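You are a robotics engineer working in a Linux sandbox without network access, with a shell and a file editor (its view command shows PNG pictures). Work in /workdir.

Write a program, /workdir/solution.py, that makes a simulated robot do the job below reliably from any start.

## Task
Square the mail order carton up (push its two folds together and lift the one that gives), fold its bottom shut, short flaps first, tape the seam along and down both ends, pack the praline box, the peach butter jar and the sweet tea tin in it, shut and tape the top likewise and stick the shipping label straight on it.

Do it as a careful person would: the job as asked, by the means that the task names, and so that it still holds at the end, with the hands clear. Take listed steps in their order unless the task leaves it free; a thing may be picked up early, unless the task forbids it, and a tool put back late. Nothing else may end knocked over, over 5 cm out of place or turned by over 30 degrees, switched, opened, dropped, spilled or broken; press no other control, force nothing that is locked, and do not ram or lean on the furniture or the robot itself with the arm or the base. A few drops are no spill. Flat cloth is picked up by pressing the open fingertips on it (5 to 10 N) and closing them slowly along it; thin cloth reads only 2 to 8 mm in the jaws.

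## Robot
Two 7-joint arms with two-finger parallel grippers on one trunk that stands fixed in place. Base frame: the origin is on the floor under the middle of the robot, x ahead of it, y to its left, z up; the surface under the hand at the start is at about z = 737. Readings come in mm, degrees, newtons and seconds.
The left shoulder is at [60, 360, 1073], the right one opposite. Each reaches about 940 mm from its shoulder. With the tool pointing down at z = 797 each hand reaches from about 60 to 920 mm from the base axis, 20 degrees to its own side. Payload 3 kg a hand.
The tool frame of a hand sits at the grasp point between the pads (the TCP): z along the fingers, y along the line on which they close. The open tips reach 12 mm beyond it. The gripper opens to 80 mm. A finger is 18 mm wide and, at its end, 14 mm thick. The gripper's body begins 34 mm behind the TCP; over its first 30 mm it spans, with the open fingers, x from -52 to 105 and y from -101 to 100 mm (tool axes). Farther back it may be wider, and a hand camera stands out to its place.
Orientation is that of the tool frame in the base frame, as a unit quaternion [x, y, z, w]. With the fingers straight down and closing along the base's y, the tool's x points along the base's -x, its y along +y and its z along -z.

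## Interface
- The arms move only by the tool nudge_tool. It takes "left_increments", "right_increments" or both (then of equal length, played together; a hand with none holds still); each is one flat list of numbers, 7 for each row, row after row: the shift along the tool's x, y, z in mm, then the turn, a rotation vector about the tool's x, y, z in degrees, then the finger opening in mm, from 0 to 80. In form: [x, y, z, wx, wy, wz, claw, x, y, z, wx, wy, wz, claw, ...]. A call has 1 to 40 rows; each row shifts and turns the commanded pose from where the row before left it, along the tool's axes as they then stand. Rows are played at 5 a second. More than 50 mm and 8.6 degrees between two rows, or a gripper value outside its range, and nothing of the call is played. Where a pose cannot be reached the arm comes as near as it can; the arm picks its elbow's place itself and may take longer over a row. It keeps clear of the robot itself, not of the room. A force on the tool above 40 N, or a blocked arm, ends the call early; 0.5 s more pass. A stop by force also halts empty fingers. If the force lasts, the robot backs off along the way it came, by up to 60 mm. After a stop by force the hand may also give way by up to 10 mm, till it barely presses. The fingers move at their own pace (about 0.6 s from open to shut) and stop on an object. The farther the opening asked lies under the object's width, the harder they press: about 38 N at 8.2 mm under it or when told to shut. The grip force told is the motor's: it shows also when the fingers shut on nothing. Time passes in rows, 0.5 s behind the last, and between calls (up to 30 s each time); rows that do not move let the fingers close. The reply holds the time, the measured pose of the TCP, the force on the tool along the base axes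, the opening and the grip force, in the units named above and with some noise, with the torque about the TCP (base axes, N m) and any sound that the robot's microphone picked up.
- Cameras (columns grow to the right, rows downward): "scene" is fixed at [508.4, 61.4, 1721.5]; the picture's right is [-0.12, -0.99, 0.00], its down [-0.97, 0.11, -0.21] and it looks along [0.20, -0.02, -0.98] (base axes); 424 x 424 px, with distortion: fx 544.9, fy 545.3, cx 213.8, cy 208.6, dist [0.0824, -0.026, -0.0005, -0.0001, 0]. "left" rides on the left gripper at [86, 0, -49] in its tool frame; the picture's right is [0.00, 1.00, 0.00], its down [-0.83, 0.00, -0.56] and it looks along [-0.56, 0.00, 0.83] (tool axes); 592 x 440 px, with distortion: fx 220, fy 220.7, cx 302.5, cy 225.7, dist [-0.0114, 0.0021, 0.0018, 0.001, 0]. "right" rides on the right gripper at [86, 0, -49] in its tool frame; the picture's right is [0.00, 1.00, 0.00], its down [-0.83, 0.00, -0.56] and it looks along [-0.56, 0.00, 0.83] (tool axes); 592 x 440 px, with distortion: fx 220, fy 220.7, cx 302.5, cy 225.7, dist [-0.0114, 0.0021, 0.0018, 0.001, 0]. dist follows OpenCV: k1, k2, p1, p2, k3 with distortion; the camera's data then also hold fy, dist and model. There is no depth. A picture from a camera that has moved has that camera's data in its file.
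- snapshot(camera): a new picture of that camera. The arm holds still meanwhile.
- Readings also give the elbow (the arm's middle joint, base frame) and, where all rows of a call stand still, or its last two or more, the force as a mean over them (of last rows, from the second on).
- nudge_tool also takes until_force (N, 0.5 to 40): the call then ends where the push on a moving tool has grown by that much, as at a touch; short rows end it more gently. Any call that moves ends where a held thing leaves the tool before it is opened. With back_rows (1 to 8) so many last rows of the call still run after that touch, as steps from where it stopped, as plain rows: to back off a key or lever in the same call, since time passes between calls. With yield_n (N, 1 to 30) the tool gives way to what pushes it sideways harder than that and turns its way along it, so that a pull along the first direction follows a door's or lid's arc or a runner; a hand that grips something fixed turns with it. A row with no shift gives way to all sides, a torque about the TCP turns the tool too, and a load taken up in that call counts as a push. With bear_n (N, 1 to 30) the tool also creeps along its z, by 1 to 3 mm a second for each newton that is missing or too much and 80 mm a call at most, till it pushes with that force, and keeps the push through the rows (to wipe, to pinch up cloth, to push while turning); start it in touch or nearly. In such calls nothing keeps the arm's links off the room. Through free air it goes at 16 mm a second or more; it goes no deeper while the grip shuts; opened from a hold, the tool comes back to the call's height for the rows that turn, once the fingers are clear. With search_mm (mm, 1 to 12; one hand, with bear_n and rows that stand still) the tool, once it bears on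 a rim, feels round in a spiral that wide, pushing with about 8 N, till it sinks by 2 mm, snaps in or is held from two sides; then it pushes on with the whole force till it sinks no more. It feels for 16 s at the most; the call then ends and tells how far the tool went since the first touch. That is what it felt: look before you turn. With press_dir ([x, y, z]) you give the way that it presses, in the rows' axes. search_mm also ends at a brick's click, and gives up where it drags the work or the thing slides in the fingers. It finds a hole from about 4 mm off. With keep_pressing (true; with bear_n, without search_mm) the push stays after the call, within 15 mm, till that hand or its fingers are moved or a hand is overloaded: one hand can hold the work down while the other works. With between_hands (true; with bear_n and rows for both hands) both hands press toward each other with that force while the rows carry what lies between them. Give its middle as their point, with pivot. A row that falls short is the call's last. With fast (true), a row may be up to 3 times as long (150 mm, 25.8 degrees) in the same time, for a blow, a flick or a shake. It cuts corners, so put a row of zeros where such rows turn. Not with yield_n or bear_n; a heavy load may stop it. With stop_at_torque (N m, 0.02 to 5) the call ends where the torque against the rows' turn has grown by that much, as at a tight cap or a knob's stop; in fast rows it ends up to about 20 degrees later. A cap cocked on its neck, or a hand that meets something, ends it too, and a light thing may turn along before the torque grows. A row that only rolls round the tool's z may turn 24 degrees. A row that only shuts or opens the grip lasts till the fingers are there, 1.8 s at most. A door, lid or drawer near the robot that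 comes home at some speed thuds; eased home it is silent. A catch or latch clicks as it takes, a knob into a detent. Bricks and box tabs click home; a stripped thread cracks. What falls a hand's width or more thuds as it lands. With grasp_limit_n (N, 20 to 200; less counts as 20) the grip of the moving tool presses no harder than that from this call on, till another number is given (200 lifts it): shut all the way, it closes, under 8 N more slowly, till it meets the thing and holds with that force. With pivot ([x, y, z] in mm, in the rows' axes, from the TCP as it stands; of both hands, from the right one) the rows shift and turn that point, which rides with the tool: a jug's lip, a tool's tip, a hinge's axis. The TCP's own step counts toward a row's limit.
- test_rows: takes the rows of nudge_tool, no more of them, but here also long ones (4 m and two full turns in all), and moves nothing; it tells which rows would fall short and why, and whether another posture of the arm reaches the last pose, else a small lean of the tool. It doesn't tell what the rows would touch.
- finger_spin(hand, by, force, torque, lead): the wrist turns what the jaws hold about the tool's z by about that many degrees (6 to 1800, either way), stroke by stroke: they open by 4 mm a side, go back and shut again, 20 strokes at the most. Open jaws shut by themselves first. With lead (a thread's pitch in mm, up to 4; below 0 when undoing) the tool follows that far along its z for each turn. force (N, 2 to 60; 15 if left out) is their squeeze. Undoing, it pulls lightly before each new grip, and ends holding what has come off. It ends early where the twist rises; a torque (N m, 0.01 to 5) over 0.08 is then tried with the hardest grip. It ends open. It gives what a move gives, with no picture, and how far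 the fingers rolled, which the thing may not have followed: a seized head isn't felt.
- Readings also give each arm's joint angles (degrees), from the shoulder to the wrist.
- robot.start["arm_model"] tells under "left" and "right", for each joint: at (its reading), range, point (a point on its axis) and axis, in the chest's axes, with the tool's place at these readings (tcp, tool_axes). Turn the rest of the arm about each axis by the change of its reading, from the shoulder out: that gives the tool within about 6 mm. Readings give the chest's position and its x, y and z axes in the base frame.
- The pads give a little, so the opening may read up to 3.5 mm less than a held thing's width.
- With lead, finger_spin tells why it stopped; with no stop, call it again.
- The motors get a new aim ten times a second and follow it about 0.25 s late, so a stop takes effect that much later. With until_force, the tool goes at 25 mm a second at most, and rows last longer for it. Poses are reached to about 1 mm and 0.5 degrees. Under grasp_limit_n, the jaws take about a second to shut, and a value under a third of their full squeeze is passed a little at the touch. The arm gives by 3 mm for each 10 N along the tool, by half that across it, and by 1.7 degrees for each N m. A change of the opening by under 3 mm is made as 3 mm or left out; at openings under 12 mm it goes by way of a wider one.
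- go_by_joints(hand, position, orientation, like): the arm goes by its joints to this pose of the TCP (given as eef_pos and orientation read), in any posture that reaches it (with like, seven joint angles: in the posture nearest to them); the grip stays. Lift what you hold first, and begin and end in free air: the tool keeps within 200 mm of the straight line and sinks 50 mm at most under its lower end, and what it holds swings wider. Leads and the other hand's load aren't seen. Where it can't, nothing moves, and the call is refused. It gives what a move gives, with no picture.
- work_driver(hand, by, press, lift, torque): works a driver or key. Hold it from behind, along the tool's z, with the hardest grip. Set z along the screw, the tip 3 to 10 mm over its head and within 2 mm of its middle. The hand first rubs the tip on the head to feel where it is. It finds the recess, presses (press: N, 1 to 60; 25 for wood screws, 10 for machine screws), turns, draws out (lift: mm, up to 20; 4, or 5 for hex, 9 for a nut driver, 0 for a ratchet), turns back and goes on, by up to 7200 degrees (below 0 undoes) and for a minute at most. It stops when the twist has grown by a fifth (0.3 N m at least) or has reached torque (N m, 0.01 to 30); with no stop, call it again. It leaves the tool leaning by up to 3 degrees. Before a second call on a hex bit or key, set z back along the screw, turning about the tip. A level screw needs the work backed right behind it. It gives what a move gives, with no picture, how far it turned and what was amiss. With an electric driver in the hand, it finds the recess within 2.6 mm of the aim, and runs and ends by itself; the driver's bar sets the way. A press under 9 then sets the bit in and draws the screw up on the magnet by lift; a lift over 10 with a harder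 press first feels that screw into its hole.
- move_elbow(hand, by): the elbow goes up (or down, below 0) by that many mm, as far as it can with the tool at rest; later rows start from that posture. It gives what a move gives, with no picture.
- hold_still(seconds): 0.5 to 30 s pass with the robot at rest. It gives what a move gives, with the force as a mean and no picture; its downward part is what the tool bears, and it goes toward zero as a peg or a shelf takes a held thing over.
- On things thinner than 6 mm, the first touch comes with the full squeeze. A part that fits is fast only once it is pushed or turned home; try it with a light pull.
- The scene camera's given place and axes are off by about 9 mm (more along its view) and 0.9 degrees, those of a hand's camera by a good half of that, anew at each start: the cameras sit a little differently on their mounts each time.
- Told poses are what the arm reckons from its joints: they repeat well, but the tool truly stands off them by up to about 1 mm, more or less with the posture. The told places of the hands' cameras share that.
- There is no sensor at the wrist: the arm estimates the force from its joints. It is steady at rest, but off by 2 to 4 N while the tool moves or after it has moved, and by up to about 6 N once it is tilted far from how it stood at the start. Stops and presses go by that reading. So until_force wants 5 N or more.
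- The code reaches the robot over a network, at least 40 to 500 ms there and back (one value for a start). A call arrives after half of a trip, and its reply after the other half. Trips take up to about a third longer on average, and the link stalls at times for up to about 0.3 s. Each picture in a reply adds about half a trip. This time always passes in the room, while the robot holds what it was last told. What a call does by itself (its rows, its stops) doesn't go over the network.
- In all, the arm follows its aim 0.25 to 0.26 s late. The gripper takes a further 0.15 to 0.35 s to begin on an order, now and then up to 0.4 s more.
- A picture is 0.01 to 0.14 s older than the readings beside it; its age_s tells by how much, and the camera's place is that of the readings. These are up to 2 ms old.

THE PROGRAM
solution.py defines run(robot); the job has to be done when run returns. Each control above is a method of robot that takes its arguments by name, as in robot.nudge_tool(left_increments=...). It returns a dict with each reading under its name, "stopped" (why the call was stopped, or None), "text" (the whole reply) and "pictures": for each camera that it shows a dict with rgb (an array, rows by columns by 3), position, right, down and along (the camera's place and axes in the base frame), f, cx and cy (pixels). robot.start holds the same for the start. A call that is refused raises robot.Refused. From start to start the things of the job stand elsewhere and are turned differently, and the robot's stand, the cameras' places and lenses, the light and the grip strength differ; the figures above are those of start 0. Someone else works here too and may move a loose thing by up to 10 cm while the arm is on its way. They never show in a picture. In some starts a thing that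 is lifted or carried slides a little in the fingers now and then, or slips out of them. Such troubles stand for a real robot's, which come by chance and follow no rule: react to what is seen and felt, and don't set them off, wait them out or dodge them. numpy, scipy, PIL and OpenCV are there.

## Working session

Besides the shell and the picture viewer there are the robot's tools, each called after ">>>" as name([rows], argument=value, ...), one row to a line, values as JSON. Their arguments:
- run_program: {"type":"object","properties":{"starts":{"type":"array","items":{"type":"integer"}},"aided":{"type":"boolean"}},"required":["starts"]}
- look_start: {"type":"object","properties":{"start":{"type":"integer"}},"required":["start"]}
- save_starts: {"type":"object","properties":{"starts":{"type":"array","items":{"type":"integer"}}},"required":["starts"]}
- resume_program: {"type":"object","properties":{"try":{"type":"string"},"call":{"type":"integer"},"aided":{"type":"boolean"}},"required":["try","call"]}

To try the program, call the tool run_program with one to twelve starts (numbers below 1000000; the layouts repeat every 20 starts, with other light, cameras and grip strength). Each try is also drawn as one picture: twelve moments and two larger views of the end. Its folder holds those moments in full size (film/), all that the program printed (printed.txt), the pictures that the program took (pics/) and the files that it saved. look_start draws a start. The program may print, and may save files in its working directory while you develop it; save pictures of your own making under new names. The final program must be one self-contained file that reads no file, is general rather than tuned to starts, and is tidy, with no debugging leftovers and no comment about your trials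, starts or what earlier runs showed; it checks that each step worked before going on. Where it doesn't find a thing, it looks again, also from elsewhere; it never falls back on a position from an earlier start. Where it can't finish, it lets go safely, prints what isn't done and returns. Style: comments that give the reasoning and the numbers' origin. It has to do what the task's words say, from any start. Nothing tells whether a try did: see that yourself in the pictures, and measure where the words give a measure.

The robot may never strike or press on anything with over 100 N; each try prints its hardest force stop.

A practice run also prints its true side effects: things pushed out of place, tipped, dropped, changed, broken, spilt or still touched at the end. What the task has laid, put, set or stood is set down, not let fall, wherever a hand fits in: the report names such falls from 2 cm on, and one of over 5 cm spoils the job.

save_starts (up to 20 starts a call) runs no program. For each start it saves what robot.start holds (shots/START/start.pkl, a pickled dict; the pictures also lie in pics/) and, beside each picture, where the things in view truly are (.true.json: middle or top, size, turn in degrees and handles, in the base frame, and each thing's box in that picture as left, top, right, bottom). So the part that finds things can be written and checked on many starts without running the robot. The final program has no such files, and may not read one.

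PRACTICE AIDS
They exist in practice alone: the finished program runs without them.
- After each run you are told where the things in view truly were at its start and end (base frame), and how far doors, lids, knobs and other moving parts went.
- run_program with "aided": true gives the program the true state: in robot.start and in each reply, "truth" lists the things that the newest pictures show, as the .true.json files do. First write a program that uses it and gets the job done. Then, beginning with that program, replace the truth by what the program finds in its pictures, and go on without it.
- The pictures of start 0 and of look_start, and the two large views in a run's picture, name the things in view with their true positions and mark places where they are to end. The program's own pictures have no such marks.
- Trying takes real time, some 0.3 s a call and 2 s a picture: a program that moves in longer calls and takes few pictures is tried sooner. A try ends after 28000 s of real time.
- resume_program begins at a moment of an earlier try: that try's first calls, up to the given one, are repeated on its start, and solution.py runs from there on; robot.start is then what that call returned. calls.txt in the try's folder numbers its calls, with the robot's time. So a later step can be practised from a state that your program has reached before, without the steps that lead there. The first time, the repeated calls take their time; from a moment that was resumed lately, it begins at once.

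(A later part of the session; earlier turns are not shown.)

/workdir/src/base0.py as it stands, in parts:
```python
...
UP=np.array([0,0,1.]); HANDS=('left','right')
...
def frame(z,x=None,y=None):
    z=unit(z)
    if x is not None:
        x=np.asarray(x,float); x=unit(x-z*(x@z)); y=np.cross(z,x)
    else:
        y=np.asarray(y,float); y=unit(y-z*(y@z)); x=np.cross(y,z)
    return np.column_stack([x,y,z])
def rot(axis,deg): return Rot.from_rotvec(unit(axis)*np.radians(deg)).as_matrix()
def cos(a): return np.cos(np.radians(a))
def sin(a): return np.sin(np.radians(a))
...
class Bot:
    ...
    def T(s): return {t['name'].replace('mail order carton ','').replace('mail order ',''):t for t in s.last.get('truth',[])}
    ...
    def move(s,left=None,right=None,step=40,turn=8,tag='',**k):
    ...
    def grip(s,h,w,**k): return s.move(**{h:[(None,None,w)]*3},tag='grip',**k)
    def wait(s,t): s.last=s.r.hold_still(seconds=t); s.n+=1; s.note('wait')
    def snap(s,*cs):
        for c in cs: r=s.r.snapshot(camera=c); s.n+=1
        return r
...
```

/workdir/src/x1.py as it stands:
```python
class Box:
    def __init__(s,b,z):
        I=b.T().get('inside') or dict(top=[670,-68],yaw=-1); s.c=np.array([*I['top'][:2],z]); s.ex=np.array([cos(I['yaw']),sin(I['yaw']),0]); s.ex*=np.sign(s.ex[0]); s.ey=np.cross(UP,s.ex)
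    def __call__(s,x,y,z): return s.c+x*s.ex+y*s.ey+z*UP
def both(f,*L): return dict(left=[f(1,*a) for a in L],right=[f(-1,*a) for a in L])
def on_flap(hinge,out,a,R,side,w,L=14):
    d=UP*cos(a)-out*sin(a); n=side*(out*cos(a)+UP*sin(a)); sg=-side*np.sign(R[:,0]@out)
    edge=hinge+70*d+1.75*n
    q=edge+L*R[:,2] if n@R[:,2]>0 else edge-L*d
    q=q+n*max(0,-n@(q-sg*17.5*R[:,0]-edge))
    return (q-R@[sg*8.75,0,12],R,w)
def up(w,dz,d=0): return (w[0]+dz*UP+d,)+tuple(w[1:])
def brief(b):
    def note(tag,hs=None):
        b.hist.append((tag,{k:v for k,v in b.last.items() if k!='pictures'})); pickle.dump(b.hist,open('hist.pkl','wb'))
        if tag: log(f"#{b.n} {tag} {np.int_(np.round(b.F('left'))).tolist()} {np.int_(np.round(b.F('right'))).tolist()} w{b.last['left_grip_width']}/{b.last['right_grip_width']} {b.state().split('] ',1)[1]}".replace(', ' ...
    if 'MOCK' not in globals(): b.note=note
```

```bash
cd /workdir && cat > exp/e29.py <<'E'
def run(robot):
    b=Bot(robot); brief(b); B=Box(b,743.); ex,ey=B.ex,B.ey
    def FL(s,x,y,z,t):
        R=rot(ex,s*13*abs(cos(t)))@rot(ey,t)@frame(-s*ey,x=-UP)
        return (B(x,s*(74.4+y),z)-12*R[:,2],R,50)
    b.move(**both(lambda s:(B(-55,s*130,240),frame(-s*ey-UP,x=-UP),50),()))
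    b.move(**both(FL,(-55,25,190,0),(-55,12,152,0)))
    b.move(**both(FL,(-55,-5,152,0)),step=3)
    b.move(**both(FL,(-55,-5,190,0),*[(-55+t,-5,190+min(t,45),t) for t in range(15,91,15)],(35,-5,170,90)),step=20)
    b.move(**both(FL,(35,-5,159,90)),step=3)
    b.move(**both(FL,(35,6,159,90),(-33,6,159,90)),step=10)
    b.move(**both(FL,(-33,-5,159,90)),step=3)
    b.move(**both(FL,(-33,-5,190,90),*[(-33+(t-90)*.95,-5,200,t) for t in range(105,181,15)],(54,-5,102,180)),step=20)
    b.move(**both(FL,(54,-5,90,180)),step=3)
    b.move(**both(FL,(54,10,90,180)),step=5,tag='let')
    b.move(**both(lambda s,y,z,l,x:(B(0,s*y,z),frame(-UP-l*s*ey,x=x*[1,s,1]),30),(130,150,3,UP),(150,260,.7,-ex),(110,260,.27,ey)))
    b.snap('scene'); B=Box(b,743.); ex,ey=B.ex,B.ey; H=103
    SP=lambda s,a,dz=0:up(on_flap(B(0,s*71.7,H),s*ey,a,frame(-UP*cos(15)-s*ey*sin(15),x=s*ey),-1,30),dz)
    b.move(**both(SP,(10,40),(10,)),step=20)
    b.move(**both(SP,*[(a,) for a in np.linspace(10,-120,20)]),tag='spread')
    b.wait(3); b.move(**both(SP,(-90,),(-70,),(-50,)),step=10,tag='off')
    RS=frame(-UP*cos(13)-ey*sin(13),x=ey); S=lambda dz:(B(25,73,H+2+dz)-RS@[8.7,0,12],RS,80)
    RW=frame(-UP*cos(15)+ey*sin(15),x=-ey)
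    def SS(a,dz=0):
        d=UP*cos(a)+ex*sin(a); n=ex*cos(a)-UP*sin(a); edge=B(-102,-30,H-3.5)+70*d+1.75*n
        q=edge-14*d if a<0 else edge-14*UP
        q=q+n*max(0,-n@(q+28*ex-edge))
        return (q+14*ex-RW@[8.75,0,12]+dz*UP,RW,0)
    b.move(left=[S(40),S(30),S(5)],right=[(B(0,-130,H+110),None,0),SS(12,40),SS(12)],step=25); b.move(left=S(-11),step=3,tag='hold')
    for a,e in((12,-40),(-40,-80),(-80,-105)): b.move(right=[SS(a) for a in np.linspace(a,e,7)],tag=f's{e}')
    b.wait(3); b.move(right=[SS(a) for a in np.linspace(e,.4*e,4)]+[SS(.4*e,70)],tag='off')
    b.move(left=[S(130),(B(-50,200,300),None)],right=[(B(-80,-80,300),None),(B(-50,-200,300),frame(-UP,x=-ey),70)]); b.snap('right','scene')
    for name,h in(('praline box','left'),('peach butter jar','right'),('sweet tea tin','left')):
        b.watch=(name,); t=b.T()[name]; B=Box(b,743.); ex,ey=B.ex,B.ey; s=1 if h=='left' else -1
        p=np.array([*t['centre'][:2],t['foot_top_z'][1]]); hh=t['size'][2]
        X=max([np.array([cos(t['yaw']+k),sin(t['yaw']+k),0]) for k in range(0,360,180 if 'pral' in name else 90)],key=lambda X:s*X[1])
        if 'pral' in name:
            X=-X; R=frame(-UP*cos(25)+X*sin(25),x=X); g=p-25*X; RP=frame(-UP,x=-ex); q=B(36,0,72)
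        else:
            R=frame(-UP,x=X); g=p-4*UP; RP=frame(-UP*cos(13)-ex*sin(13),x=s*ey); q=B(-43,s*33,7+(hh-4)*cos(13)+26*sin(13))
        b.move(**{h:[(g+130*UP,R,70),(g+60*UP,R,70)]}); b.snap(h); b.move(**{h:(g,R,70)},step=12)
        b.grip(h,0,grasp_limit_n=20)
        b.move(**{h:[(g+40*UP,R),(g+200*UP,R),(g+200*UP,frame(-UP,x=s*ey)),(q+170*UP,RP)]},step=25,tag='over'); b.snap(h)
        b.move(**{h:(q+30*UP,RP)},step=15,tag='in')
        b.move(**{h:(q+1*UP,RP)},step=4,tag='down'); b.snap(h)
        b.grip(h,62); b.move(**{h:(q+40*UP,RP)},step=8,tag='left'); b.move(**{h:(q+150*UP,RP)}); b.snap(h)
        b.move(**{h:(B(-50,s*200,300),frame(-UP,x=s*ey))})
    b.snap('scene','left','right')
E
cat src/base0.py src/x1.py exp/e29.py > solution.py; python tools/mock.py 031_start1 185
```

```text
27  [-40, 59, 56, 106, -50, 29, -204] [17, 4, -8, 117, 1, 58, -80] 
mock done 124
```

>>> resume_program(try="031_start1", call=185, aided=true)

```text
start 1: the program ran to its end; ended at 510 s after 71 calls; force stops 0; side effects: none; picture: runs/035_start1/film.png
truly, at the start (base frame, mm): mail order carton middle [709.0, -55.0, 744.0], turned -94.0 degrees; praline box middle [729.0, 164.0, 763.0], turned -61.0 degrees; mail order carton inside top [665.0, -52.0, 816.0], turned -94.0 degrees; peach butter jar middle [605.0, -369.0, 776.0], turned -84.0 degrees; sweet tea tin middle [617.0, 191.0, 776.0], turned -99.0 degrees; shipping label middle [832.0, 143.0, 818.0], turned -94.0 degrees; mail order carton back bottom flap middle [615.0, -189.0, 753.0], turned to 0.0 degrees (shut 90.0, open 0.0); mail order carton front bottom flap middle [623.0, -50.0, 744.0], turned to 0.0 degrees (shut 90.0, open 0.0); mail order carton back wall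 middle [701.0, -195.0, 753.0], turned to 178.0 degrees (shut 90.0, open 0.0); label feeder middle [863.0, 141.0, 780.0], turned -94.0 degrees; mail order carton left bottom flap middle [629.0, -20.0, 751.0], turned to 0.0 degrees (shut 90.0, open 0.0); mail order carton left wall middle [711.0, -25.0, 751.0], turned to 2.0 degrees (shut 90.0, open 0.0); mail order carton left top flap middle [794.0, -30.0, 751.0], turned to 0.0 degrees (shut 90.0, open 0.0); mail order carton back top flap middle [787.0, -200.0, 753.0], turned to 0.0 degrees (shut 90.0, open 0.0)
truly, at the end (base frame, mm): mail order carton middle [666.0, -137.0, 795.0], turned 178.0 degrees; praline box middle [704.0, -69.0, 770.0], turned 178.0 degrees; mail order carton inside top [669.0, -66.0, 750.0], turned 178.0 degrees; peach butter jar middle [611.0, -96.0, 783.0], turned -92.0 degrees; sweet tea tin middle [612.0, -31.0, 783.0], turned -91.0 degrees; shipping label middle [832.0, 143.0, 818.0], turned -94.0 degrees; mail order carton back top flap middle [672.0, 39.0, 860.0], turned to -66.5 degrees (shut 90.0, open 0.0); mail order carton front top flap middle [665.0, -170.0, 860.0], turned to -66.5 degrees (shut 90.0, open 0.0); mail order carton right top flap middle [538.0, -61.0, 862.0], turned to -54.5 degrees (shut 90.0, open 0.0); mail order carton back wall middle [671.0, 6.0, 795.0], turned to 90.2 degrees (shut 90.0, open 0.0); mail order carton left top flap middle [770.0, -69.0, 877.0], turned to 1.0 degrees (shut 90.0, open 0.0); mail order carton right wall middle [567.0, -62.0, 795.0], turned to 89.8 degrees (shut 90.0, open 0.0); mail order carton back bottom flap middle [670.0, -30.0, 744.0], turned to 90.1 degrees (shut 90.0, open 0.0); mail order carton front bottom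 flap middle [667.0, -102.0, 744.0], turned to 90.1 degrees (shut 90.0, open 0.0); mail order carton left wall middle [770.0, -69.0, 795.0], turned to 89.8 degrees (shut 90.0, open 0.0); label feeder middle [863.0, 141.0, 780.0], turned -94.0 degrees
truly, parts that move: mail order carton back bottom flap turns from 90 (shut) to 0 (open) degrees: 0 at the start, 0 to 90.3 on the way, 90.1 at the end; mail order carton front bottom flap turns from 90 (shut) to 0 (open) degrees: 0 at the start, 0 to 90.3 on the way, 90.1 at the end; mail order carton back wall turns from 90 (shut) to 0 (open) degrees: 178 at the start, 90.2 to 178 on the way, 90.2 at the end; mail order carton left bottom flap turns from 90 (shut) to 0 (open) degrees: 0 at the start, 0 to 90 on the way, 89.8 at the end; mail order carton left wall turns from 90 (shut) to 0 (open) degrees: 2 at the start, 2 to 89.8 on the way, 89.8 at the end; mail order carton left top flap turns from 90 (shut) to 0 (open) degrees: 0 at the start, -2.8 to 4.7 on the way, 1 at the end; mail order carton back top flap turns from 90 (shut) to 0 (open) degrees: 0 at the start, -116.6 to 0.6 on the way, -66.5 at the end; mail order carton right bottom flap turns from 90 (shut) to 0 (open) degrees: 90 at the start, 89.8 to 90 on the way, 89.8 at the end
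```

```bash
cd /workdir && cat runs/035_start1/log.txt; for e in 10 11 12 15 16 17 18; do echo "## e$e"; cat exp/e$e.py; done
```

```text
#10 let [-4,0,1] [-2,-3,-1] w49.9/49.6 t[-0 ? ? 0] ton [669,-139,795] y179 t90  
#14 spread [-3,2,5] [-1,-3,6] w30.7/29.8 t[-0 0 -116 -116] ton [669,-139,795] y179 t90  
#15 wait [-2,2,5] [-1,-3,6] w30.4/29.8 t[-0 0 -116 -117] ton [669,-139,795] y179 t90  
#16 off [-1,0,0] [-2,-2,-1] w30.1/29.8 t[-0 0 -66 -66] ton [669,-139,795] y179 t90  
#18 hold [-1,3,28] [-1,-2,0] w80.0/0.0 t[4 -0 -66 -66] ton [670,-139,799] y179 t90  
#19 s-40 [-1,2,30] [6,0,1] w80.0/0.0 t[-3 -37 -66 -66] ton [666,-138,795] y178 t90  
#20 s-80 [0,2,30] [-2,-2,4] w80.0/0.0 t[-3 -77 -66 -66] ton [666,-138,795] y178 t90  
#21 s-105 [0,2,30] [-2,0,6] w80.0/0.0 t[-3 -96 -66 -66] ton [666,-138,795] y178 t90  
#22 wait [0,2,30] [-2,0,5] w80.0/0.0 t[-3 -97 -66 -66] ton [666,-138,795] y178 t90  
#23 off [-1,3,30] [-1,-2,-1] w79.7/0.0 t[5 -55 ? -66] ton [669,-138,800] y178 t90  
#30 grip [-2,0,2] [0,-1,-1] w49.0/69.8 t[1 -54 -66 -66] ton [666,-137,795] y178 t90 box [729,164,763] y-62 t0  
#31 over [0,1,-2] [-1,-1,0] w49.0/69.8 t[1 -54 -66 -66] ton [666,-137,795] y178 t90 box [689,-68,955] y177 t25  
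#33 in [0,1,-1] [-1,-1,1] w49.0/69.8 t[1 ? -66 -66] ton [666,-137,795] y178 t90 box [691,-67,814] y177 t25  
#34 down [-2,-1,5] [0,-1,0] w49.0/69.8 t[1 ? -76 -73] ton [666,-137,795] y178 t90 box [691,-68,789] y178 t26  
#36 grip [0,0,2] [-1,-1,0] w62.1/69.8 t[1 ? -73 -71] ton [666,-137,795] y178 t90 box [704,-69,770] y178 t0  
#37 left [0,1,-1] [0,-1,0] w62.1/69.8 t[1 ? -66 -66] ton [666,-137,795] y178 t90 box [704,-69,770] y178 t0  
#44 grip [0,0,0] [0,0,0] w62.1/43.5 t[1 -54 -66 -66] ton [666,-137,795] y178 t90 jar [605,-369,776] y-84 t0  
#45 over [1,1,0] [1,-2,-2] w62.1/43.5 t[1 -54 -66 -66] ton [666,-137,795] y178 t90 jar [618,-97,960] y-92 t13  
#47 in [1,1,0] [0,-1,0] w62.1/43.5 t[1 -54 -66 -66] ton [666,-137,795] y178 t90 jar [619,-96,820] y-92 t13  
#48 down [1,1,0] [1,0,1] w62.1/43.5 t[? -54 -73 -66] ton [666,-137,795] y178 t90 jar [619,-96,792] y-92 t13  
#50 grip [1,1,0] [0,1,1] w62.1/61.8 t[? -54 -73 -66] ton [666,-137,795] y178 t90 jar [613,-96,784] y-92 t4  
#51 left [1,1,0] [0,-2,-1] w62.1/61.4 t[1 -54 -66 -66] ton [666,-137,795] y178 t90 jar [611,-96,783] y-92 t0  
#58 grip [2,1,1] [-1,-1,0] w50.6/61.4 t[1 -54 -66 -66] ton [666,-137,795] y178 t90 tin [602,194,776] y-101 t0  
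#59 over [1,2,0] [0,-1,-1] w50.6/61.4 t[1 -54 -66 -66] ton [666,-137,795] y178 t90 tin [622,-31,960] y-91 t13  
#61 in [1,2,0] [0,-1,0] w50.6/61.4 t[1 -54 -66 -66] ton [666,-137,795] y178 t90 tin [621,-32,821] y-91 t14  
#62 down [-1,1,1] [0,-1,0] w50.6/61.4 t[? -54 -66 -72] ton [666,-137,795] y178 t90 tin [621,-31,792] y-91 t14  
#64 grip [-1,2,1] [0,-1,0] w61.8/61.4 t[? -54 -66 -73] ton [666,-137,795] y178 t90 tin [617,-31,787] y-91 t8  
#65 left [0,2,0] [0,-1,0] w61.8/61.4 t[1 -54 -66 -66] ton [666,-137,795] y178 t90 tin [612,-31,783] y-91 t0  
## e10
def run(robot):
    b=Bot(robot); T=b.T(); C=T['carton']
    c=np.array(C['centre']); c[2]=C['foot_top_z'][0]; u=np.array([cos(C['yaw']),sin(C['yaw']),0]); v=np.cross(UP,u)
    P=lambda a,bb,z:c+a*u+bb*v+z*UP
    c=c-25*v
    side=np.array([-8.7,0,12.])
    def L(q,lean=0):
        R=frame(-UP*cos(lean)+u*sin(lean),x=-u); return (q-R@side,R,24)
    def Rr(q,lean=0):
        R=frame(-UP*cos(lean)-u*sin(lean),x=u); return (q-R@side,R,24)
    b.move(left=L(P(-106,0,150),10),right=Rr(P(248,0,150),10))
    b.move(left=L(P(-106,0,3.5),10),right=Rr(P(248,0,8),10),step=20)
    b.move(left=L(P(-100+15,0,3.5),10),right=Rr(P(240-15,0,8),10),step=3,tag='squeeze')
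    def both(ts,dv=0):
        l=[];r=[]
        for t,s in ts:
            l.append(L(P(-100+s,dv,3.5),10)); r.append(Rr(P(100+140*cos(t)-s,dv,3+140*sin(t)),np.interp(t,[10,48],[10,-10])))
        return dict(left=l,right=r)
    sq=lambda t:np.interp(t,[2,15,27,39,50],[15,13,10,6,4])
    for a,e in((2,8),(8,16),(16,30),(30,48)):
        b.move(**both([(t,sq(t)) for t in np.linspace(a,e,7)[1:]]),tag=f'arc{e}')
    b.move(**both([(48,4)],-60),step=6,tag='drag')
    b.move(**both([(t,np.interp(t,[28,48],[0,4])) for t in np.linspace(48,28,7)[1:]],-60),tag='back')
    b.move(**both([(28,-10)],-60),step=2,tag='off')
    b.move(left=L(P(-130,-60,150)))
    c=c-35*v
    if 'MOCK' not in globals(): c[:2]=b.T()['carton']['centre'][:2]
    RP=frame(v,x=u)
    b.move(left=[(P(-100,-200,150),frame(v-UP+.5*u,x=UP),30),(P(0,-170,2),RP,30)])
    b.snap('left','scene')
    b.move(left=(P(0,-112,2),RP,20),step=8); b.grip('left',0)
    arc=lambda t:Rr(P(103+140*cos(t),0,140*sin(t)-14))
    b.move(right=Rr(P(115+140*cos(28),0,140*sin(28)-24)))
    for a,e in((24,45),(45,70),(70,90),(90,110)):
        b.move(right=[arc(t) for t in np.linspace(a,e,8)[1:]],tag=f'arc{e}')
    b.snap('left','scene')
    b.move(right=[arc(t) for t in np.linspace(110,65,15)[1:]],tag='back')
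    b.wait(5); b.snap('left','scene')
## e11
def run(robot):
    b=Bot(robot)
    c=np.array([649,-50,743.]); u=np.array([cos(-94),sin(-94),0]); v=np.cross(UP,u)
    P=lambda a,bb,z:c+a*u+bb*v+z*UP
    side=np.array([-8.7,0,12.])
    def Rr(q,lean=0):
        R=frame(-UP*cos(lean)-u*sin(lean),x=u); return (q-R@side,R,24)
    b.move(right=[Rr(P(103+140*cos(t),0,140*sin(t)-14)) for t in(70,75,80,85,90)])
    b.move(right=(b.cmd['right'][0]+110*u,None),left=(b.cmd['left'][0]+110*u,None),step=15); c=c+110*u
    arc=lambda t:Rr(P(100+125*cos(t)+3.5*sin(t),0,3.5+125*sin(t)-3.5*cos(t)))
    cur=90
    for e in (130,-2,70,130,-8,70,140,-8,70,145,-8,70):
        if e<0: b.wait(-e); continue
        b.move(right=[arc(t) for t in np.linspace(cur,e,int(abs(e-cur)/5)+2)[1:]],tag=f'arc{e}'); cur=e
        if e==70 and b.T()['left wall']['now']>87: break
    b.snap('left','right','scene')
## e12
def run(robot):
    b=Bot(robot)
    p,R=b.cmd['right']; b.move(right=[(p+60*UP,R),((560,-380,1050),R,0)])
    p,R=b.cmd['left']; v=R[:,2].copy(); u=R[:,0].copy()
    ex=np.array([1,0,0.]); ey=np.cross(UP,ex); c=np.array([680,-70,743.]); H=171
    B=lambda x,y,z:c+x*ex+y*ey+z*UP
    RD=frame(-UP,x=-ex)
    b.grip('left',30); R2=frame(v,x=-u); p2=p+143*UP-5*u
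    b.move(left=[(p-60*v,R),(p2-60*v,frame(v,x=UP)),(p2-60*v,R2),(p2+4*v,R2)]); b.grip('left',0)
    b.move(left=[(p2+60*UP,R2),(B(0,72,H+57+70),RD)],step=20,turn=6); b.snap('scene')
    b.move(left=(B(0,72,H+57+5),RD),step=6)
    b.move(left=(B(0,72,H+57),RD),step=2)
    def LF(a):
        d=UP*cos(a)-ey*sin(a); return (B(0,70,H)+57*d+2*(ey*cos(a)+UP*sin(a)),frame(-d,x=-ex))
    b.move(left=[LF(a) for a in np.linspace(0,-60,11)[1:]],tag='lean')
    b.look('right',B(-200,-250,330),B(0,0,130))
    RR=frame(-UP,x=-ey); RF=frame(-UP+.3*ex,x=-ey)
    def FF(out,dist,h,a,r=50,half=14):
        d=UP*cos(a)-out*sin(a); n=out*cos(a)+UP*sin(a)
        return (B(0,0,h)+dist*out+r*d+(3.5+half*abs(cos(a)))*n-12*RF[:,2],RF,0)
    def SP(out,dist,h,a,r=50,half=9):
        d=UP*cos(a)-out*sin(a); n=out*cos(a)+UP*sin(a)
        return (B(0,0,h)+dist*out+r*d-(half*abs(cos(a)))*n+12*UP,RR,0)
    b.move(right=[(B(0,-40,H+130),RR,0),SP(-ey,70,H,25)])
    b.move(right=[SP(-ey,70,H,a) for a in np.linspace(25,-90,16)],tag='spread'); b.wait(3)
    b.move(right=[SP(-ey,70,H,a) for a in np.linspace(-90,0,8)]+[(B(0,-40,H+110),RR),(B(125,0,H+100),RF)],tag='free'); b.snap('right','left')
    b.move(right=[FF(ex,100,H-3.5,a) for a in np.linspace(-12,90,16)],tag='far',step=15)
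    b.move(right=[FF(ex,100,H-3.5,a) for a in np.linspace(90,110,4)],tag='far')
    b.snap('right','left')
## e15
def run(robot):
    b=Bot(robot); b.g['right']=0
    ex=np.array([1,0,0.]); ey=np.cross(UP,ex); c=np.array([671,-71,743.]); H=172
    B=lambda x,y,z:c+x*ex+y*ey+z*UP
    b.grip('left',20); b.move(left=(b.cmd['left'][0]+60*UP,None)); b.snap('scene','left')
    def piv():
        log(*[f"{k[:2]}{np.int_(t['pivot']).tolist()}" for k,t in b.T().items() if 'bottom flap' in k])
    piv(); T=b.T()
    if 'MOCK' not in globals(): c[:2]=(np.array(T['left bottom flap']['pivot'])+T['right bottom flap']['pivot'])[:2]/2
    RL=frame(-UP*cos(25)-ey*sin(25),x=-ey); edge=np.array([-8.7,0,12.])
    def top(out,dist,h,a,r):
        d=UP*cos(a)-out*sin(a); n=out*cos(a)+UP*sin(a)
        return B(0,0,h)+dist*out+r*d+3.5*n
    for s in(-1,1):
        F=lambda a,up=0:(top(s*ex,100,H-3.5,a,70-np.interp(a,[0,20,60],[5,5,0]))-28*ey-RL@edge+up*UP,RL,0)
        b.move(left=F(0,40)); b.move(left=F(0,10),step=10); b.snap('left'); b.move(left=F(0),step=3,tag='on')
        for a0,a1 in((0,15),(15,40),(40,70),(70,95)):
            b.move(left=[F(a) for a in np.linspace(a0,a1,7)[1:]],tag=f'f{a1}')
        b.wait(3); b.snap('left')
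        b.move(left=[F(a) for a in (80,65,50)]+[F(45,50)],step=10,tag='off'); piv()
    b.snap('left','scene')
## e16
def run(robot):
    b=Bot(robot); b.g['right']=0
    ex=np.array([cos(-2),sin(-2),0.]); ey=np.cross(UP,ex); c=np.array([665,-66.5,743.]); H=172
    B=lambda x,y,z:c+x*ex+y*ey+z*UP
    b.elbow('left',-120)
    RL=frame(-UP*cos(25)-ey*sin(25),x=-ey); edge=np.array([-8.7,0,12.])
    def top(out,dist,h,a,r):
        d=UP*cos(a)-out*sin(a); n=out*cos(a)+UP*sin(a)
        return B(0,0,h)+dist*out+r*d+3.5*n
    RF=lambda a:rot(ey,-np.interp(a,[0,50],[8,0]))@RL
    F=lambda a,up=0:(top(ex,100,H-3.5,a,70-np.interp(a,[0,20,60],[5,5,0]))-28*ey-RF(a)@edge+up*UP,RF(a),0)
    b.move(left=F(0,10),step=10); b.move(left=F(0),step=3,tag='on')
    for a0,a1 in((0,15),(15,40),(40,70),(70,100)):
        b.move(left=[F(a) for a in np.linspace(a0,a1,7)[1:]],tag=f'f{a1}')
    b.wait(2)
    b.move(left=[F(a) for a in (80,65,50)]+[F(50,15)],step=10,tag='off')
    M=lambda y,h,l:(lambda R:(B(0,y,H+h)-R@edge,R,80))(frame(-UP*cos(l)-ey*sin(l),x=-ey))
    b.move(left=[M(-28,60,25)]*5); b.snap('left')
    b.move(left=M(-28,-2,25),step=5,tag='both')
    RR=frame(-UP*cos(55)+ey*sin(55),x=-ex)
    G=lambda a,r=50:(top(-ey,70,H,a,r)-80*ex-RR@[0,np.interp(a,[25,45],[14,-14]),12],RR,0)
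    b.move(right=[(G(0)[0]-100*ey+30*UP,RR),(G(0)[0]-15*ey,RR)]); b.snap('right','scene')
    b.move(right=[G(a) for a in np.linspace(0,20,6)],step=5,tag='r20')
    b.move(right=[G(a) for a in np.linspace(20,32,4)],step=5,tag='r32'); b.snap('right')
    b.move(left=[M(-20,15,25),M(-10,60,25),M(20,110,25)],step=6,tag='up'); b.snap('right')
    LL=frame(-UP*cos(55)-ey*sin(55),x=-ex)
    K=lambda a,r=50:(top(ey,70,H,a,r)+50*ex-LL@[0,np.interp(a,[25,45],[-14,14]),12],LL,0)
    b.move(left=[(B(30,150,H+160),LL,0),(K(0)[0]+25*ey,LL)])
    b.move(right=[G(a) for a in np.linspace(32,90,12)],step=5,tag='r90'); b.wait(2); b.snap('right')
    b.move(left=[K(a) for a in np.linspace(0,45,10)],step=5,tag='l45')
    b.move(left=[K(a) for a in np.linspace(45,90,10)],step=5,tag='l90'); b.wait(2); b.snap('right','left')
## e17
def run(robot):
    b=Bot(robot); b.g['right']=0
    ex=np.array([cos(-1),sin(-1),0.]); ey=np.cross(UP,ex); c=np.array([664,-68,743.]); H=172
    B=lambda x,y,z:c+x*ex+y*ey+z*UP
    edge=np.array([-8.7,0,12.])
    def top(out,dist,h,a,r,off=3.5):
        d=UP*cos(a)-out*sin(a); n=out*cos(a)+UP*sin(a)
        return B(0,0,h)+dist*out+r*d+off*n
    G=lambda a,x=-94:(top(-ey,71.7,H,a,38,0)+x*ex,frame(ex,x=UP*cos(a)+ey*sin(a)))
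    b.move(right=[(B(-180,-200,H+80),frame(.7*ex-UP-.5*ey,x=UP),36),G(0,-150)]); b.snap('right')
    b.move(right=G(0),step=10); b.grip('right',0)
    M=lambda y,h,l,w=80,x=0:(lambda R:(B(x,y,H+h)-R@edge,R,w))(frame(-UP*cos(l)-ey*sin(l),x=-ey))
    b.move(left=M(-10,55,19)); b.move(left=M(-10,-3,19),step=5,tag='both'); b.snap('right')
    b.move(right=[G(a) for a in np.linspace(0,25,6)],tag='r25')
    b.move(right=[G(a) for a in np.linspace(25,42,4)],tag='r42'); b.snap('right')
    b.move(left=[M(-5,15,19),M(5,55,19),M(5,70,19,0)],step=8,tag='up')
    b.move(right=[G(a) for a in np.linspace(42,50,3)],tag='r50')
    F=lambda out,a,d,x=0:(lambda q:M((q-c)@ey,q[2]-c[2]-H,10,0,x))(top(out,70,H,a,70-d))
    b.move(left=[M(-14,60,10,0),F(-ey,48,3)],step=4,tag='on')
    b.grip('right',12); b.move(right=G(50,-160),step=15,tag='out'); b.move(right=G(0,-200)); b.snap('right')
    b.move(left=[F(-ey,a,4) for a in np.linspace(48,90,9)],tag='r90'); b.wait(2); b.snap('right')
    b.move(left=[M(-10,60,10,0),M(0,100,10,0)],tag='up')
    R=frame(-UP,x=-ex)
    K=lambda a,up=0:(top(ey,70,H,a,70-np.interp(a,[0,20,60,90],[5,5,3,8]),2)+(12+up)*UP,R,0)
    b.move(left=K(0,30)); b.move(left=K(0),step=4,tag='on')
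    for a0,a1 in((0,30),(30,60),(60,90)):
        b.move(left=[K(a) for a in np.linspace(a0,a1,8)[1:]],tag=f'l{a1}')
    b.wait(2); b.snap('right')
## e18
def run(robot):
    b=Bot(robot); b.g['right']=0; b.g['left']=0
    ex=np.array([cos(-1),sin(-1),0.]); ey=np.cross(UP,ex); c=np.array([664,-68,743.]); H=172
    B=lambda x,y,z:c+x*ex+y*ey+z*UP
    def top(out,dist,h,a,r,off=3.5):
        d=UP*cos(a)-out*sin(a); n=out*cos(a)+UP*sin(a)
        return B(0,0,h)+dist*out+r*d+off*n
    G=lambda a,x=-94:(top(-ey,71.7,H,a,38,0)+x*ex,frame(ex,x=UP*cos(a)+ey*sin(a)))
    R=frame(-UP,x=-ex)
    K=lambda out,a,up=0:(top(out,71.7,H,a,70,1.7*sin(a))+(12+up-np.interp(a,[0,20,60,90],[5,5,3,4]))*UP,R,0)
    b.move(left=[K(-ey,49,30),K(-ey,49,10)]); b.move(left=K(-ey,49),step=3,tag='on')
    b.grip('right',12); b.move(right=G(50,-150),step=10,tag='out'); b.move(right=G(0,-190)); b.snap('right')
    for a0,a1 in((49,70),(70,90)): b.move(left=[K(-ey,a) for a in np.linspace(a0,a1,6)],tag=f'r{a1}')
    b.wait(3); b.snap('right')
    b.move(left=[K(-ey,a) for a in(80,70,60,50)]+[K(-ey,48,20),K(ey,0,30)],tag='up',step=12)
    b.move(left=K(ey,0),step=4,tag='on')
    for a0,a1 in((0,30),(30,60),(60,90)):
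        b.move(left=[K(ey,a) for a in np.linspace(a0,a1,8)[1:]],tag=f'l{a1}')
    b.wait(3); b.snap('right','left')
    for k,t in b.T().items():
        if 'bottom flap' in k: log(k,t['centre'],t['pivot'])
```

```bash
cd /workdir && cat >> src/x1.py <<'E'
FINGERS=np.array([[sx*np.interp(z,[-34,12],[10.5,8.75]),sy*np.interp(z,[-34,12],[26,14]),z] for z in np.arange(-34,12.1,1) for sx in np.linspace(-1,1,9) for sy in np.linspace(-1,1,9)])
def against(hinge,out,a,R,side=1,L=17):
    d=UP*cos(a)-out*sin(a); n=side*(out*cos(a)+UP*sin(a)); P=(FINGERS-[0,0,12])@R.T
    h=(P@n)[P@d<=L].min()
    return (hinge+(70-L)*d+(1.75-h)*n-12*R[:,2],R,0)
E
cat > exp/e30.py <<'E'
def run(robot):
    b=Bot(robot); brief(b); b.snap('scene'); B=Box(b,743.); ex,ey=B.ex,B.ey; H=103
    lean=lambda s,l,p=0:rot(ey,-p)@frame(-UP*cos(l)-s*ey*sin(l),x=s*ey)
    RS=lean(1,35); S=lambda dz:(B(0,72,H+2+dz)-RS@[8.7,0,12],RS,0)
    SS=lambda s,a,dz=0:up(against(B(s*102,-25,H-3.5),s*ex,a,lean(-1,10,np.interp(a,[0,90],[20,5]))),dz)
    b.move(left=[S(80),S(30),S(5)],right=[(B(-100,-130,H+130),None,0),SS(-1,-72,70),SS(-1,-72)],step=25); b.move(left=S(-10),step=3,tag='hold')
    for s,a0 in((-1,-72),(1,-12)):
        if s>0: b.move(right=[(B(-20,-35,H+100),None),SS(s,a0,40),SS(s,a0)],step=25)
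        for a,e in((a0,10),(10,60),(60,105)): b.move(right=[SS(s,a) for a in np.linspace(a,e,9)],tag=f's{e}')
        b.wait(2); b.move(right=[SS(s,a) for a in (90,70,50)]+[SS(s,45,25)],tag='off')
    RM=lean(-1,25); M=lambda dz:(B(0,-25,H+dz)-RM@[8.7,0,12],RM,80)
    b.move(right=[M(75)]*4); b.snap('right'); b.move(right=M(-5),step=8,tag='both')
    LS=lambda s,a,dz=0:up(against(B(-s*35,s*71.7,H),s*ey,a,lean(s,35)),dz)
    b.move(left=[S(60),LS(1,-85,70),LS(1,-85)],step=25,tag='under')
    for a,e in((-85,0),(0,50),(50,92)): b.move(left=[LS(1,a) for a in np.linspace(a,e,10)],tag=f'l{e}')
    b.move(right=[M(70),LS(-1,-88,80),LS(-1,-88)],step=20,tag='under')
    for a,e in((-88,0),(0,50),(50,92)): b.move(right=[LS(-1,a) for a in np.linspace(a,e,10)],tag=f'r{e}')
    b.wait(3); b.snap('left')
    b.move(**both(LS,(80,),(65,),(50,),(35,),(30,60)),tag='off'); b.wait(5); b.snap('left','right','scene'); b.move(**both(LS,(30,80)),tag='later')
E
cat src/base0.py src/x1.py exp/e30.py > solution.py; tail -1 runs/035_start1/calls.txt; python tools/mock.py 035_start1 256
```

```text
256 510.1 s snapshot
mock done 57
```

>>> resume_program(try="035_start1", call=256, aided=true)

```text
start 1: the program ran to its end; ended at 585 s after 33 calls; force stops 0; side effects: none; picture: runs/036_start1/film.png
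truly, at the start (base frame, mm): mail order carton middle [709.0, -55.0, 744.0], turned -94.0 degrees; praline box middle [729.0, 164.0, 763.0], turned -61.0 degrees; mail order carton inside top [665.0, -52.0, 816.0], turned -94.0 degrees; peach butter jar middle [605.0, -369.0, 776.0], turned -84.0 degrees; sweet tea tin middle [617.0, 191.0, 776.0], turned -99.0 degrees; shipping label middle [832.0, 143.0, 818.0], turned -94.0 degrees; mail order carton back bottom flap middle [615.0, -189.0, 753.0], turned to 0.0 degrees (shut 90.0, open 0.0); mail order carton front bottom flap middle [623.0, -50.0, 744.0], turned to 0.0 degrees (shut 90.0, open 0.0); mail order carton back wall middle [701.0, -195.0, 753.0], turned to 178.0 degrees (shut 90.0, open 0.0); label feeder middle [863.0, 141.0, 780.0], turned -94.0 degrees; mail order carton left bottom flap middle [629.0, -20.0, 751.0], turned to 0.0 degrees (shut 90.0, open 0.0); mail order carton left wall middle [711.0, -25.0, 751.0], turned to 2.0 degrees (shut 90.0, open 0.0); mail order carton left top flap middle [794.0, -30.0, 751.0], turned to 0.0 degrees (shut 90.0, open 0.0); mail order carton back top flap middle [787.0, -200.0, 753.0], turned to 0.0 degrees (shut 90.0, open 0.0)
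truly, at the end (base frame, mm): mail order carton middle [645.0, -33.0, 795.0], turned -167.0 degrees; praline box middle [666.0, 45.0, 770.0], turned -166.0 degrees; peach butter jar middle [580.0, -8.0, 783.0], turned -76.0 degrees; sweet tea tin middle [564.0, 56.0, 783.0], turned -76.0 degrees; shipping label middle [832.0, 143.0, 818.0], turned -94.0 degrees; mail order carton front top flap middle [653.0, -65.0, 859.0], turned to -68.2 degrees (shut 90.0, open 0.0); mail order carton left top flap middle [698.0, 54.0, 861.0], turned to 56.5 degrees (shut 90.0, open 0.0); mail order carton right top flap middle [498.0, 6.0, 856.0], turned to -65.7 degrees (shut 90.0, open 0.0); mail order carton back top flap middle [604.0, 140.0, 858.0], turned to -69.7 degrees (shut 90.0, open 0.0); mail order carton right wall middle [529.0, 14.0, 795.0], turned to 89.8 degrees (shut 90.0, open 0.0); mail order carton left wall middle [727.0, 61.0, 795.0], turned to 89.8 degrees (shut 90.0, open 0.0); mail order carton back wall middle [611.0, 107.0, 795.0], turned to 90.2 degrees (shut 90.0, open 0.0); mail order carton front bottom flap middle [637.0, 2.0, 744.0], turned to 90.0 degrees (shut 90.0, open 0.0); mail order carton right bottom flap middle [564.0, 22.0, 748.0], turned to 89.7 degrees (shut 90.0, open 0.0); mail order carton left bottom flap middle [693.0, 53.0, 748.0], turned to 89.7 degrees (shut 90.0, open 0.0); label feeder middle [863.0, 141.0, 780.0], turned -94.0 degrees
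truly, parts that move: mail order carton back bottom flap turns from 90 (shut) to 0 (open) degrees: 0 at the start, 0 to 90.3 on the way, 90 at the end; mail order carton front bottom flap turns from 90 (shut) to 0 (open) degrees: 0 at the start, 0 to 90.3 on the way, 90 at the end; mail order carton back wall turns from 90 (shut) to 0 (open) degrees: 178 at the start, 90.2 to 178 on the way, 90.2 at the end; mail order carton left bottom flap turns from 90 (shut) to 0 (open) degrees: 0 at the start, 0 to 90 on the way, 89.7 at the end; mail order carton left wall turns from 90 (shut) to 0 (open) degrees: 2 at the start, 2 to 89.8 on the way, 89.8 at the end; mail order carton left top flap turns from 90 (shut) to 0 (open) degrees: 0 at the start, -2.6 to 102 on the way, 56.5 at the end; mail order carton back top flap turns from 90 (shut) to 0 (open) degrees: 0 at the start, -127.7 to 0.6 on the way, -69.7 at the end; mail order carton right bottom flap turns from 90 (shut) to 0 (open) degrees: 90 at the start, 89.7 to 90 on the way, 89.7 at the end
```

```bash
cd /workdir && cat runs/036_start1/log.txt; for e in 20 22 24 25; do echo "## e$e"; cat exp/e$e.py; done
```

```text
#3 hold [-2,1,4] [-2,-1,3] w0.0/0.0 t[0 -120 ? -66] ton [674,-135,795] y177 t90  
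#4 s10 [-1,0,4] [0,-1,-1] w0.0/0.0 t[0 -66 -66 -66] ton [674,-134,795] y177 t90  
#5 s60 [-2,0,4] [-1,0,0] w0.0/0.0 t[0 -66 -66 -66] ton [674,-134,795] y178 t90  
#6 s105 [-2,0,4] [0,-3,1] w0.0/0.0 t[0 -66 -66 -66] ton [674,-134,795] y178 t90  
#7 wait [-2,0,4] [-1,-1,1] w0.0/0.0 t[0 -66 -66 -66] ton [674,-134,795] y178 t90  
#8 off [-2,1,3] [-1,-3,-3] w0.0/0.0 t[0 -66 -66 -66] ton [675,-133,795] y178 t90  
#10 s10 [-2,2,2] [2,-1,1] w0.0/0.0 t[8 -66 -66 -66] ton [675,-133,795] y178 t90  
#11 s60 [-2,2,1] [2,0,7] w0.0/0.0 t[45 ? -66 -66] ton [653,-131,795] y176 t90  
#12 s105 [-2,2,1] [-6,-1,7] w0.0/0.0 t[102 ? -66 -66] ton [654,-131,795] y176 t90  
#13 wait [-2,2,1] [-5,-1,6] w0.0/0.0 t[102 ? -66 -66] ton [654,-131,795] y176 t90  
#14 off [-2,2,0] [-1,-1,-1] w0.0/0.0 t[56 ? -66 -66] ton [654,-131,795] y176 t90  
#17 both [-1,1,0] [0,-4,6] w0.0/80.0 t[90 ? -76 -66] ton [654,-130,795] y177 t90  
#18 under [-2,0,7] [-1,-4,6] w0.0/80.0 t[90 ? -76 -128] ton [654,-129,795] y177 t90  
#19 l0 [-2,1,0] [-1,-4,6] w0.0/80.0 t[90 ? -76 -70] ton [654,-129,795] y177 t90  
#20 l50 [-2,2,1] [-1,-4,6] w0.0/80.0 t[90 -66 -76 -70] ton [654,-129,795] y177 t90  
#21 l92 [-2,4,3] [-1,-4,6] w0.0/80.0 t[90 -66 -76 -90] ton [654,-129,795] y177 t90  
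#22 under [-2,2,3] [-1,-1,4] w0.0/0.0 t[58 -66 -120 -90] ton [655,-126,795] y178 t90  
#23 r0 [-1,2,4] [0,-7,3] w0.0/0.0 t[58 -66 -37 -90] ton [656,-109,795] y180 t90  
#24 r50 [-2,0,1] [0,-6,2] w0.0/0.0 t[58 -66 -59 ?] ton [648,-47,795] y-172 t90  
#25 r92 [0,1,3] [1,-4,0] w0.0/0.0 t[57 -66 -86 ?] ton [646,-34,795] y-167 t90  
#26 wait [-2,3,5] [1,-4,1] w0.0/0.0 t[56 -66 -90 ?] ton [645,-33,795] y-167 t90  
#28 off [-1,1,0] [-1,-2,-1] w0.0/0.0 t[56 -66 -68 -70] ton [645,-33,795] y-167 t90  
#29 wait [-3,2,1] [-1,-2,1] w0.0/0.0 t[56 -66 -68 -70] ton [645,-33,795] y-167 t90  
#33 later [-1,1,0] [0,-1,-2] w0.0/0.0 t[56 -66 -68 -70] ton [645,-33,795] y-167 t90  
## e20
def run(robot):
    b=Bot(robot); b.g['left']=0; b.watch=('red tape gun',)
    ex=np.array([cos(-1.4),sin(-1.4),0.]); ey=np.cross(UP,ex); c=np.array([668,-71.5,743.]); H=172
    B=lambda x,y,z:c+x*ex+y*ey+z*UP
    def top(out,dist,h,a,r,off=3.5):
        d=UP*cos(a)-out*sin(a); n=out*cos(a)+UP*sin(a)
        return B(0,0,h)+dist*out+r*d+off*n
    R=frame(-UP,x=-ex)
    K=lambda out,a,up=0:(top(out,71.7,H,a,70,1.7*sin(a))+(12+up-np.interp(a,[0,20,60,90],[5,5,3,4]))*UP,R,0)
    g=np.array([739,-444,772.]); X=np.array([cos(6),sin(6),0]); Y=np.cross(UP,X); be=30
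    gp=g-38*X-17*Y; RG=frame(-UP*cos(be)+X*sin(be),x=X)
    RH=frame(-UP*cos(50)+ex*sin(50),x=UP); edge=np.array([-8.7,0,12.])
    Hd=lambda a,up=0:(B(-72,0,H+70*cos(a)+1.7+up)-RH@edge,RH,52)
    b.grip('left',52); b.move(left=Hd(42,20),until_force=20); b.sync(); b.move(left=Hd(42,15))
    for u in(45,30,15,5,-3,-8): b.move(left=Hd(90,u),step=4,tag=f'hold{u}')
    b.snap('left')
    b.move(right=(gp+15*UP,RG,60),step=20)
    b.move(right=(gp-6*UP,RG,60),step=2,until_force=6)
    roller=RG.T@(g+141.5*X-50.5*Y-b.cmd['right'][0]); gp=b.cmd['right'][0]; log(gp-g,roller)
    b.grip('right',0); b.snap('right')
    b.sync(); b.move(left=Hd(90,-9),step=2,tag='press')
    b.move(right=(gp+30*UP,RG),step=5)
    b.move(right=(gp+300*UP-30*X,RG),step=20)
    def G(q,a):
        Xg=ex*cos(a)-UP*sin(a); R=frame(ey*cos(be)+Xg*sin(be),x=Xg); return (q-R@roller,R)
    T=H+1.75; W=103.75
    b.move(right=[G(B(W+50,-150,T+40),60),G(B(W+35,0,T+20),75)],turn=6); log(b.last['right_joint angles']); b.snap('right','scene')
    b.move(right=G(B(W+25,0,T-50),75),step=10); b.snap('left')
    b.move(right=G(B(W+12,0,T-50),75),step=3)
    b.move(right=G(B(W+8,0,T-50),75),step=2,tag='press'); b.snap('left')
    for z in(-40,-20,0): b.move(right=G(B(W+8,0,T+z),75),step=4,tag=f'z{z}')
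    b.move(right=[G(B(W+8*cos(t),0,T+8*sin(t)),75) for t in(30,60,90)],step=3,tag='corner'); b.snap('left')
    for x in(80,50,20): b.move(right=G(B(x,0,T+6),75),step=5,tag=f'x{x}')
    b.snap('scene','left','right')
    log(list(b.T()))
## e22
def run(robot):
    b=Bot(robot); b.g['left']=52; b.g['right']=0; b.watch=('red tape gun',)
    ex=np.array([cos(-1.4),sin(-1.4),0.]); ey=np.cross(UP,ex); c=np.array([670.5,-71.5,743.]); H=172
    B=lambda x,y,z:c+x*ex+y*ey+z*UP
    roller=np.array([154.3, 34.3, 92.7]); be=30
    def G(q,a):
        Xg=ex*cos(a)-UP*sin(a); R=frame(ey*cos(be)+Xg*sin(be),x=Xg); return (q-R@roller,R)
    T=H+1.75; W=103.75; edge=np.array([-8.7,0,12.])
    def Hd(x,y,up,yaw,lean):
        R=frame(-UP*cos(lean)+(ex*cos(yaw)-ey*sin(yaw))*sin(lean),x=UP); return (B(x,y,T+up)-R@edge,R)
    b.g['left']=80; RS=frame(-UP*cos(35)-ey*sin(35),x=ey); S=lambda up:(B(-20,58,T+up)-RS@[8.7,0,12],RS)
    b.move(left=S(-9),right=G(B(17.5,0,T+7),75),step=2,tag='hold')
    b.move(right=G(B(-20,0,T+6),60),step=5,turn=2,tag='x'); b.snap('left')
    b.move(right=G(B(-95,0,T+6),50),step=5,turn=2,tag='x'); b.snap('left')
    b.move(right=[G(B(-W-7*sin(t),0,T+7*cos(t)),50) for t in(0,30,60,90)],step=3,tag='corner')
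    for z in(-25,-55): b.move(right=G(B(-W-7,0,T+z),50),step=4,tag=f'z{z}')
    b.snap('left')
    for a in(58,65,72,80): b.move(right=G(B(-W-7-max(0,25.4*cos(122-a)-12),0,T-55),a),turn=2,tag=f'a{a}')
    b.snap('left')
    b.move(right=G(B(-W-14,0,T-62),80),step=2,tag='down')
    b.move(right=G(B(-W-30,0,T-62),80),step=2,tag='away'); b.snap('left')
## e24
def run(robot):
    b=Bot(robot); b.g['left']=52; b.g['right']=0; b.watch=('red tape gun',)
    ex=np.array([cos(-1.4),sin(-1.4),0.]); ey=np.cross(UP,ex); c=np.array([670.5,-71.5,743.]); H=172
    B=lambda x,y,z:c+x*ex+y*ey+z*UP
    roller=np.array([154.3, 34.3, 92.7]); be=30
    def G(q,a):
        Xg=ex*cos(a)-UP*sin(a); R=frame(ey*cos(be)+Xg*sin(be),x=Xg); return (q-R@roller,R)
    T=H+1.75; W=103.75; edge=np.array([-8.7,0,12.])
    def Hd(x,y,up,yaw,lean):
        R=frame(-UP*cos(lean)+(ex*cos(yaw)-ey*sin(yaw))*sin(lean),x=UP); return (B(x,y,T+up)-R@edge,R)
    b.g['left']=80; RS=frame(-UP*cos(35)-ey*sin(35),x=ey); S=lambda up:(B(-20,58,T+up)-RS@[8.7,0,12],RS)
    b.cmd['left']=S(-9); b.cmd['right']=G(B(-W-14,0,T-10),38)
    def note(tag): log(b.n,tag,b.last['right_contact_force'],b.last['right_ft_torque'][1],b.last['right_grip_width'],b.last['right_grip_force'],b.T()['red tape gun']['centre'],b.last['right_joint angles'][4:],b.last.get('heard') or '')
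    b.note=note
    b.grip('right',0,grasp_limit_n=150); b.cmd['right']=G(B(-W-14,0,T-10),38)
    b.grip('right',0,grasp_limit_n=200); b.cmd['right']=G(B(-W-14,0,T-10),38)
    b.move(right=G(B(-W-15,0,T-22),30),step=4,turn=3,tag='free')
    for d in(12,10,8,6,4): b.move(right=G(B(-W-d,0,T-22),30),step=4,tag=f'd{d}')
    for z in(-30,-40,-50): b.move(right=G(B(-W-4,0,T+z),30),step=4,tag=f'z{z}')
    for a in(38,45,50,55,60,65):
        b.move(right=G(B(-W-9-max(0,26*cos(116-a)-12),0,T-50),a),turn=2,tag=f'a{a}')
        if 'snap' in str(b.last.get('heard')): break
    b.move(right=G(B(-W-30,0,T-50),a),step=3,tag='away')
    b.move(right=G(B(-W-60,0,T-50),a),step=5,tag='away')
    b.move(right=G(B(-W-60,0,T+40),a),tag='up')
    b.move(right=[G(B(-W,-250,T+60),a)],left=S(100),tag='away')
    b.look('left',B(-260,60,T+60),B(-100,0,T-40))
## e25
def run(robot):
    b=Bot(robot); b.g['right']=0
    ex=np.array([cos(-1.4),sin(-1.4),0.]); ey=np.cross(UP,ex); c=np.array([670,-68.5,743.])
    B=lambda x,y,z:c+x*ex+y*ey+z*UP
    X=np.array([cos(6),sin(6),0]); gp=np.array([702.4,-464.1,775.1]); RG=frame(-UP*cos(30)+X*sin(30),x=X)
    b.move(right=[(gp+200*UP,RG),(gp+20*UP,RG)],left=(B(-80,180,280),frame(-UP,x=ey)),turn=6)
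    b.move(right=(gp,RG),step=3); b.grip('right',80)
    b.move(right=[(gp+150*UP,RG),(B(-80,-180,280),frame(-UP,x=-ey))])
    def FL(s,y,z,lean,t=0,x=0):
        R=rot(ex,s*lean)@rot(ey,t)@frame(-s*ey,x=-UP); e=np.array([-8.7*cos(t),0,12])
        return (B(x,s*(73.4+y),z+8.7*cos(t)**2)-R@e,R,80) if t in(0,180) else (B(x,s*(73.4+y),z)-12*R[:,2],R,80)
    def both(f,*L): return dict(left=[f(1,*a) for a in L],right=[f(-1,*a) for a in L])
    b.move(**both(FL,(30,220,45),(12,111,45)))
    b.move(**both(FL,(-5,111,45)),step=3,tag='squeeze')
    b.move(**both(FL,(-5,130,45),(-5,150,30),(-5,170,15),(-5,190,0)),turn=5,step=10,tag='lift')
    b.move(**both(FL,(-5,190,0,90)),tag='roll'); b.snap('scene')
    b.move(**both(FL,(-5,190,0,180,20)),tag='roll'); c=B(20,0,0)
    b.move(**both(FL,(-5,160,12,180),(-5,130,25,180),(-5,75,25,180)),turn=5,step=15,tag='lower')
    b.move(**both(FL,(-5,62.5,25,180)),step=3,tag='set')
    b.move(**both(FL,(10,62.5,25,180)),step=3,tag='let')
    b.move(**both(FL,(30,150,25,180),(50,260,60,180)))
    b.move(**both(lambda s,x:(B(0,s*170,260),frame(-UP,x=x*[1,s,1]),30),(-ex,),(ey,)))
    b.snap('scene')
    if 'MOCK' not in globals():
        I=b.T()['inside']; log(I); c[:2]=I['top'][:2]; ex=np.array([cos(I['yaw']),sin(I['yaw']),0]); ex*=np.sign(ex[0]); ey=np.cross(UP,ex)
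    for k,t in b.T().items():
        if 'top flap' in k: log(k,t['centre'],t['pivot'])
    H=103
    def SP(s,a,up=0):
        R=frame(-UP*cos(15)-s*ey*sin(15),x=s*ey); r=58
        return (B(0,s*(71.7+r*sin(a)-1.75*cos(a)),H+r*cos(a)+1.75*sin(a)+up)-R@[8.7,0,12],R,30)
    b.move(**both(SP,(-8,40),(-8,)),step=20)
    for a0,a1 in((-8,50),(50,95),(95,115)): b.move(**both(SP,*[(a,) for a in np.linspace(a0,a1,7)[1:]]),tag=f's{a1}')
    b.wait(3); b.move(**both(SP,(90,),(70,),(50,)),step=10,tag='off')
    RS=frame(-UP*cos(20)-ey*sin(20),x=ey); S=lambda up:(B(0,76,H+2+up)-RS@[8.7,0,12],RS,80)
    RW=frame(-UP*cos(20)+ey*sin(20),x=-ey)
    def SS(s,a,up=0):
        r=58; return (B(s*(102+r*sin(a)-1.75*cos(a)),0,H-3.5+r*cos(a)+1.75*sin(a)+up)-RW@[8.7,0,12]-14*s*ex,RW,0)
    b.move(left=[S(30),S(5)],step=10); b.move(left=S(-7),step=3,tag='hold')
    for s in(1,-1):
        b.move(right=[SS(s,-8,40),SS(s,-8)],step=20)
        for a0,a1 in((-8,50),(50,95),(95,115)): b.move(right=[SS(s,a) for a in np.linspace(a0,a1,7)[1:]],tag=f's{a1}')
        b.wait(3); b.move(right=[SS(s,a) for a in(90,60,30,-8)],tag='off')
    b.move(left=[S(130),(B(-100,250,300),None)],right=(B(-100,-250,300),None)); b.snap('scene')
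```

```bash
cd /workdir && cat > exp/e31.py <<'E'
def run(robot):
    b=Bot(robot); brief(b); b.snap('scene'); B=Box(b,743.); ex,ey=B.ex,B.ey; H=103
    lean=lambda s,l,p=0:rot(ey,-p)@frame(-UP*cos(l)-s*ey*sin(l),x=s*ey)
    LS=lambda s,a,dz=0,dy=0:up(against(B(-s*10,s*71.7,H),s*ey,a,lean(s,35)),dz,s*dy*ey)
    b.move(**both(LS,(-78,70,40),(-78,0,40),(-78,)),step=25,tag='under')
    for a,e,back in((-78,-15,-75),(-75,10,-75),(-75,45,-60),(-60,90,-20)):
        b.move(**both(LS,*[(a,) for a in np.linspace(a,e,12)]),tag=f'l{e}'); b.wait(3)
        b.move(**both(LS,*[(a,) for a in np.linspace(e,back,10)]),tag=f'back')
E
cat src/base0.py src/x1.py exp/e31.py > solution.py
```

```text
(no output)
```

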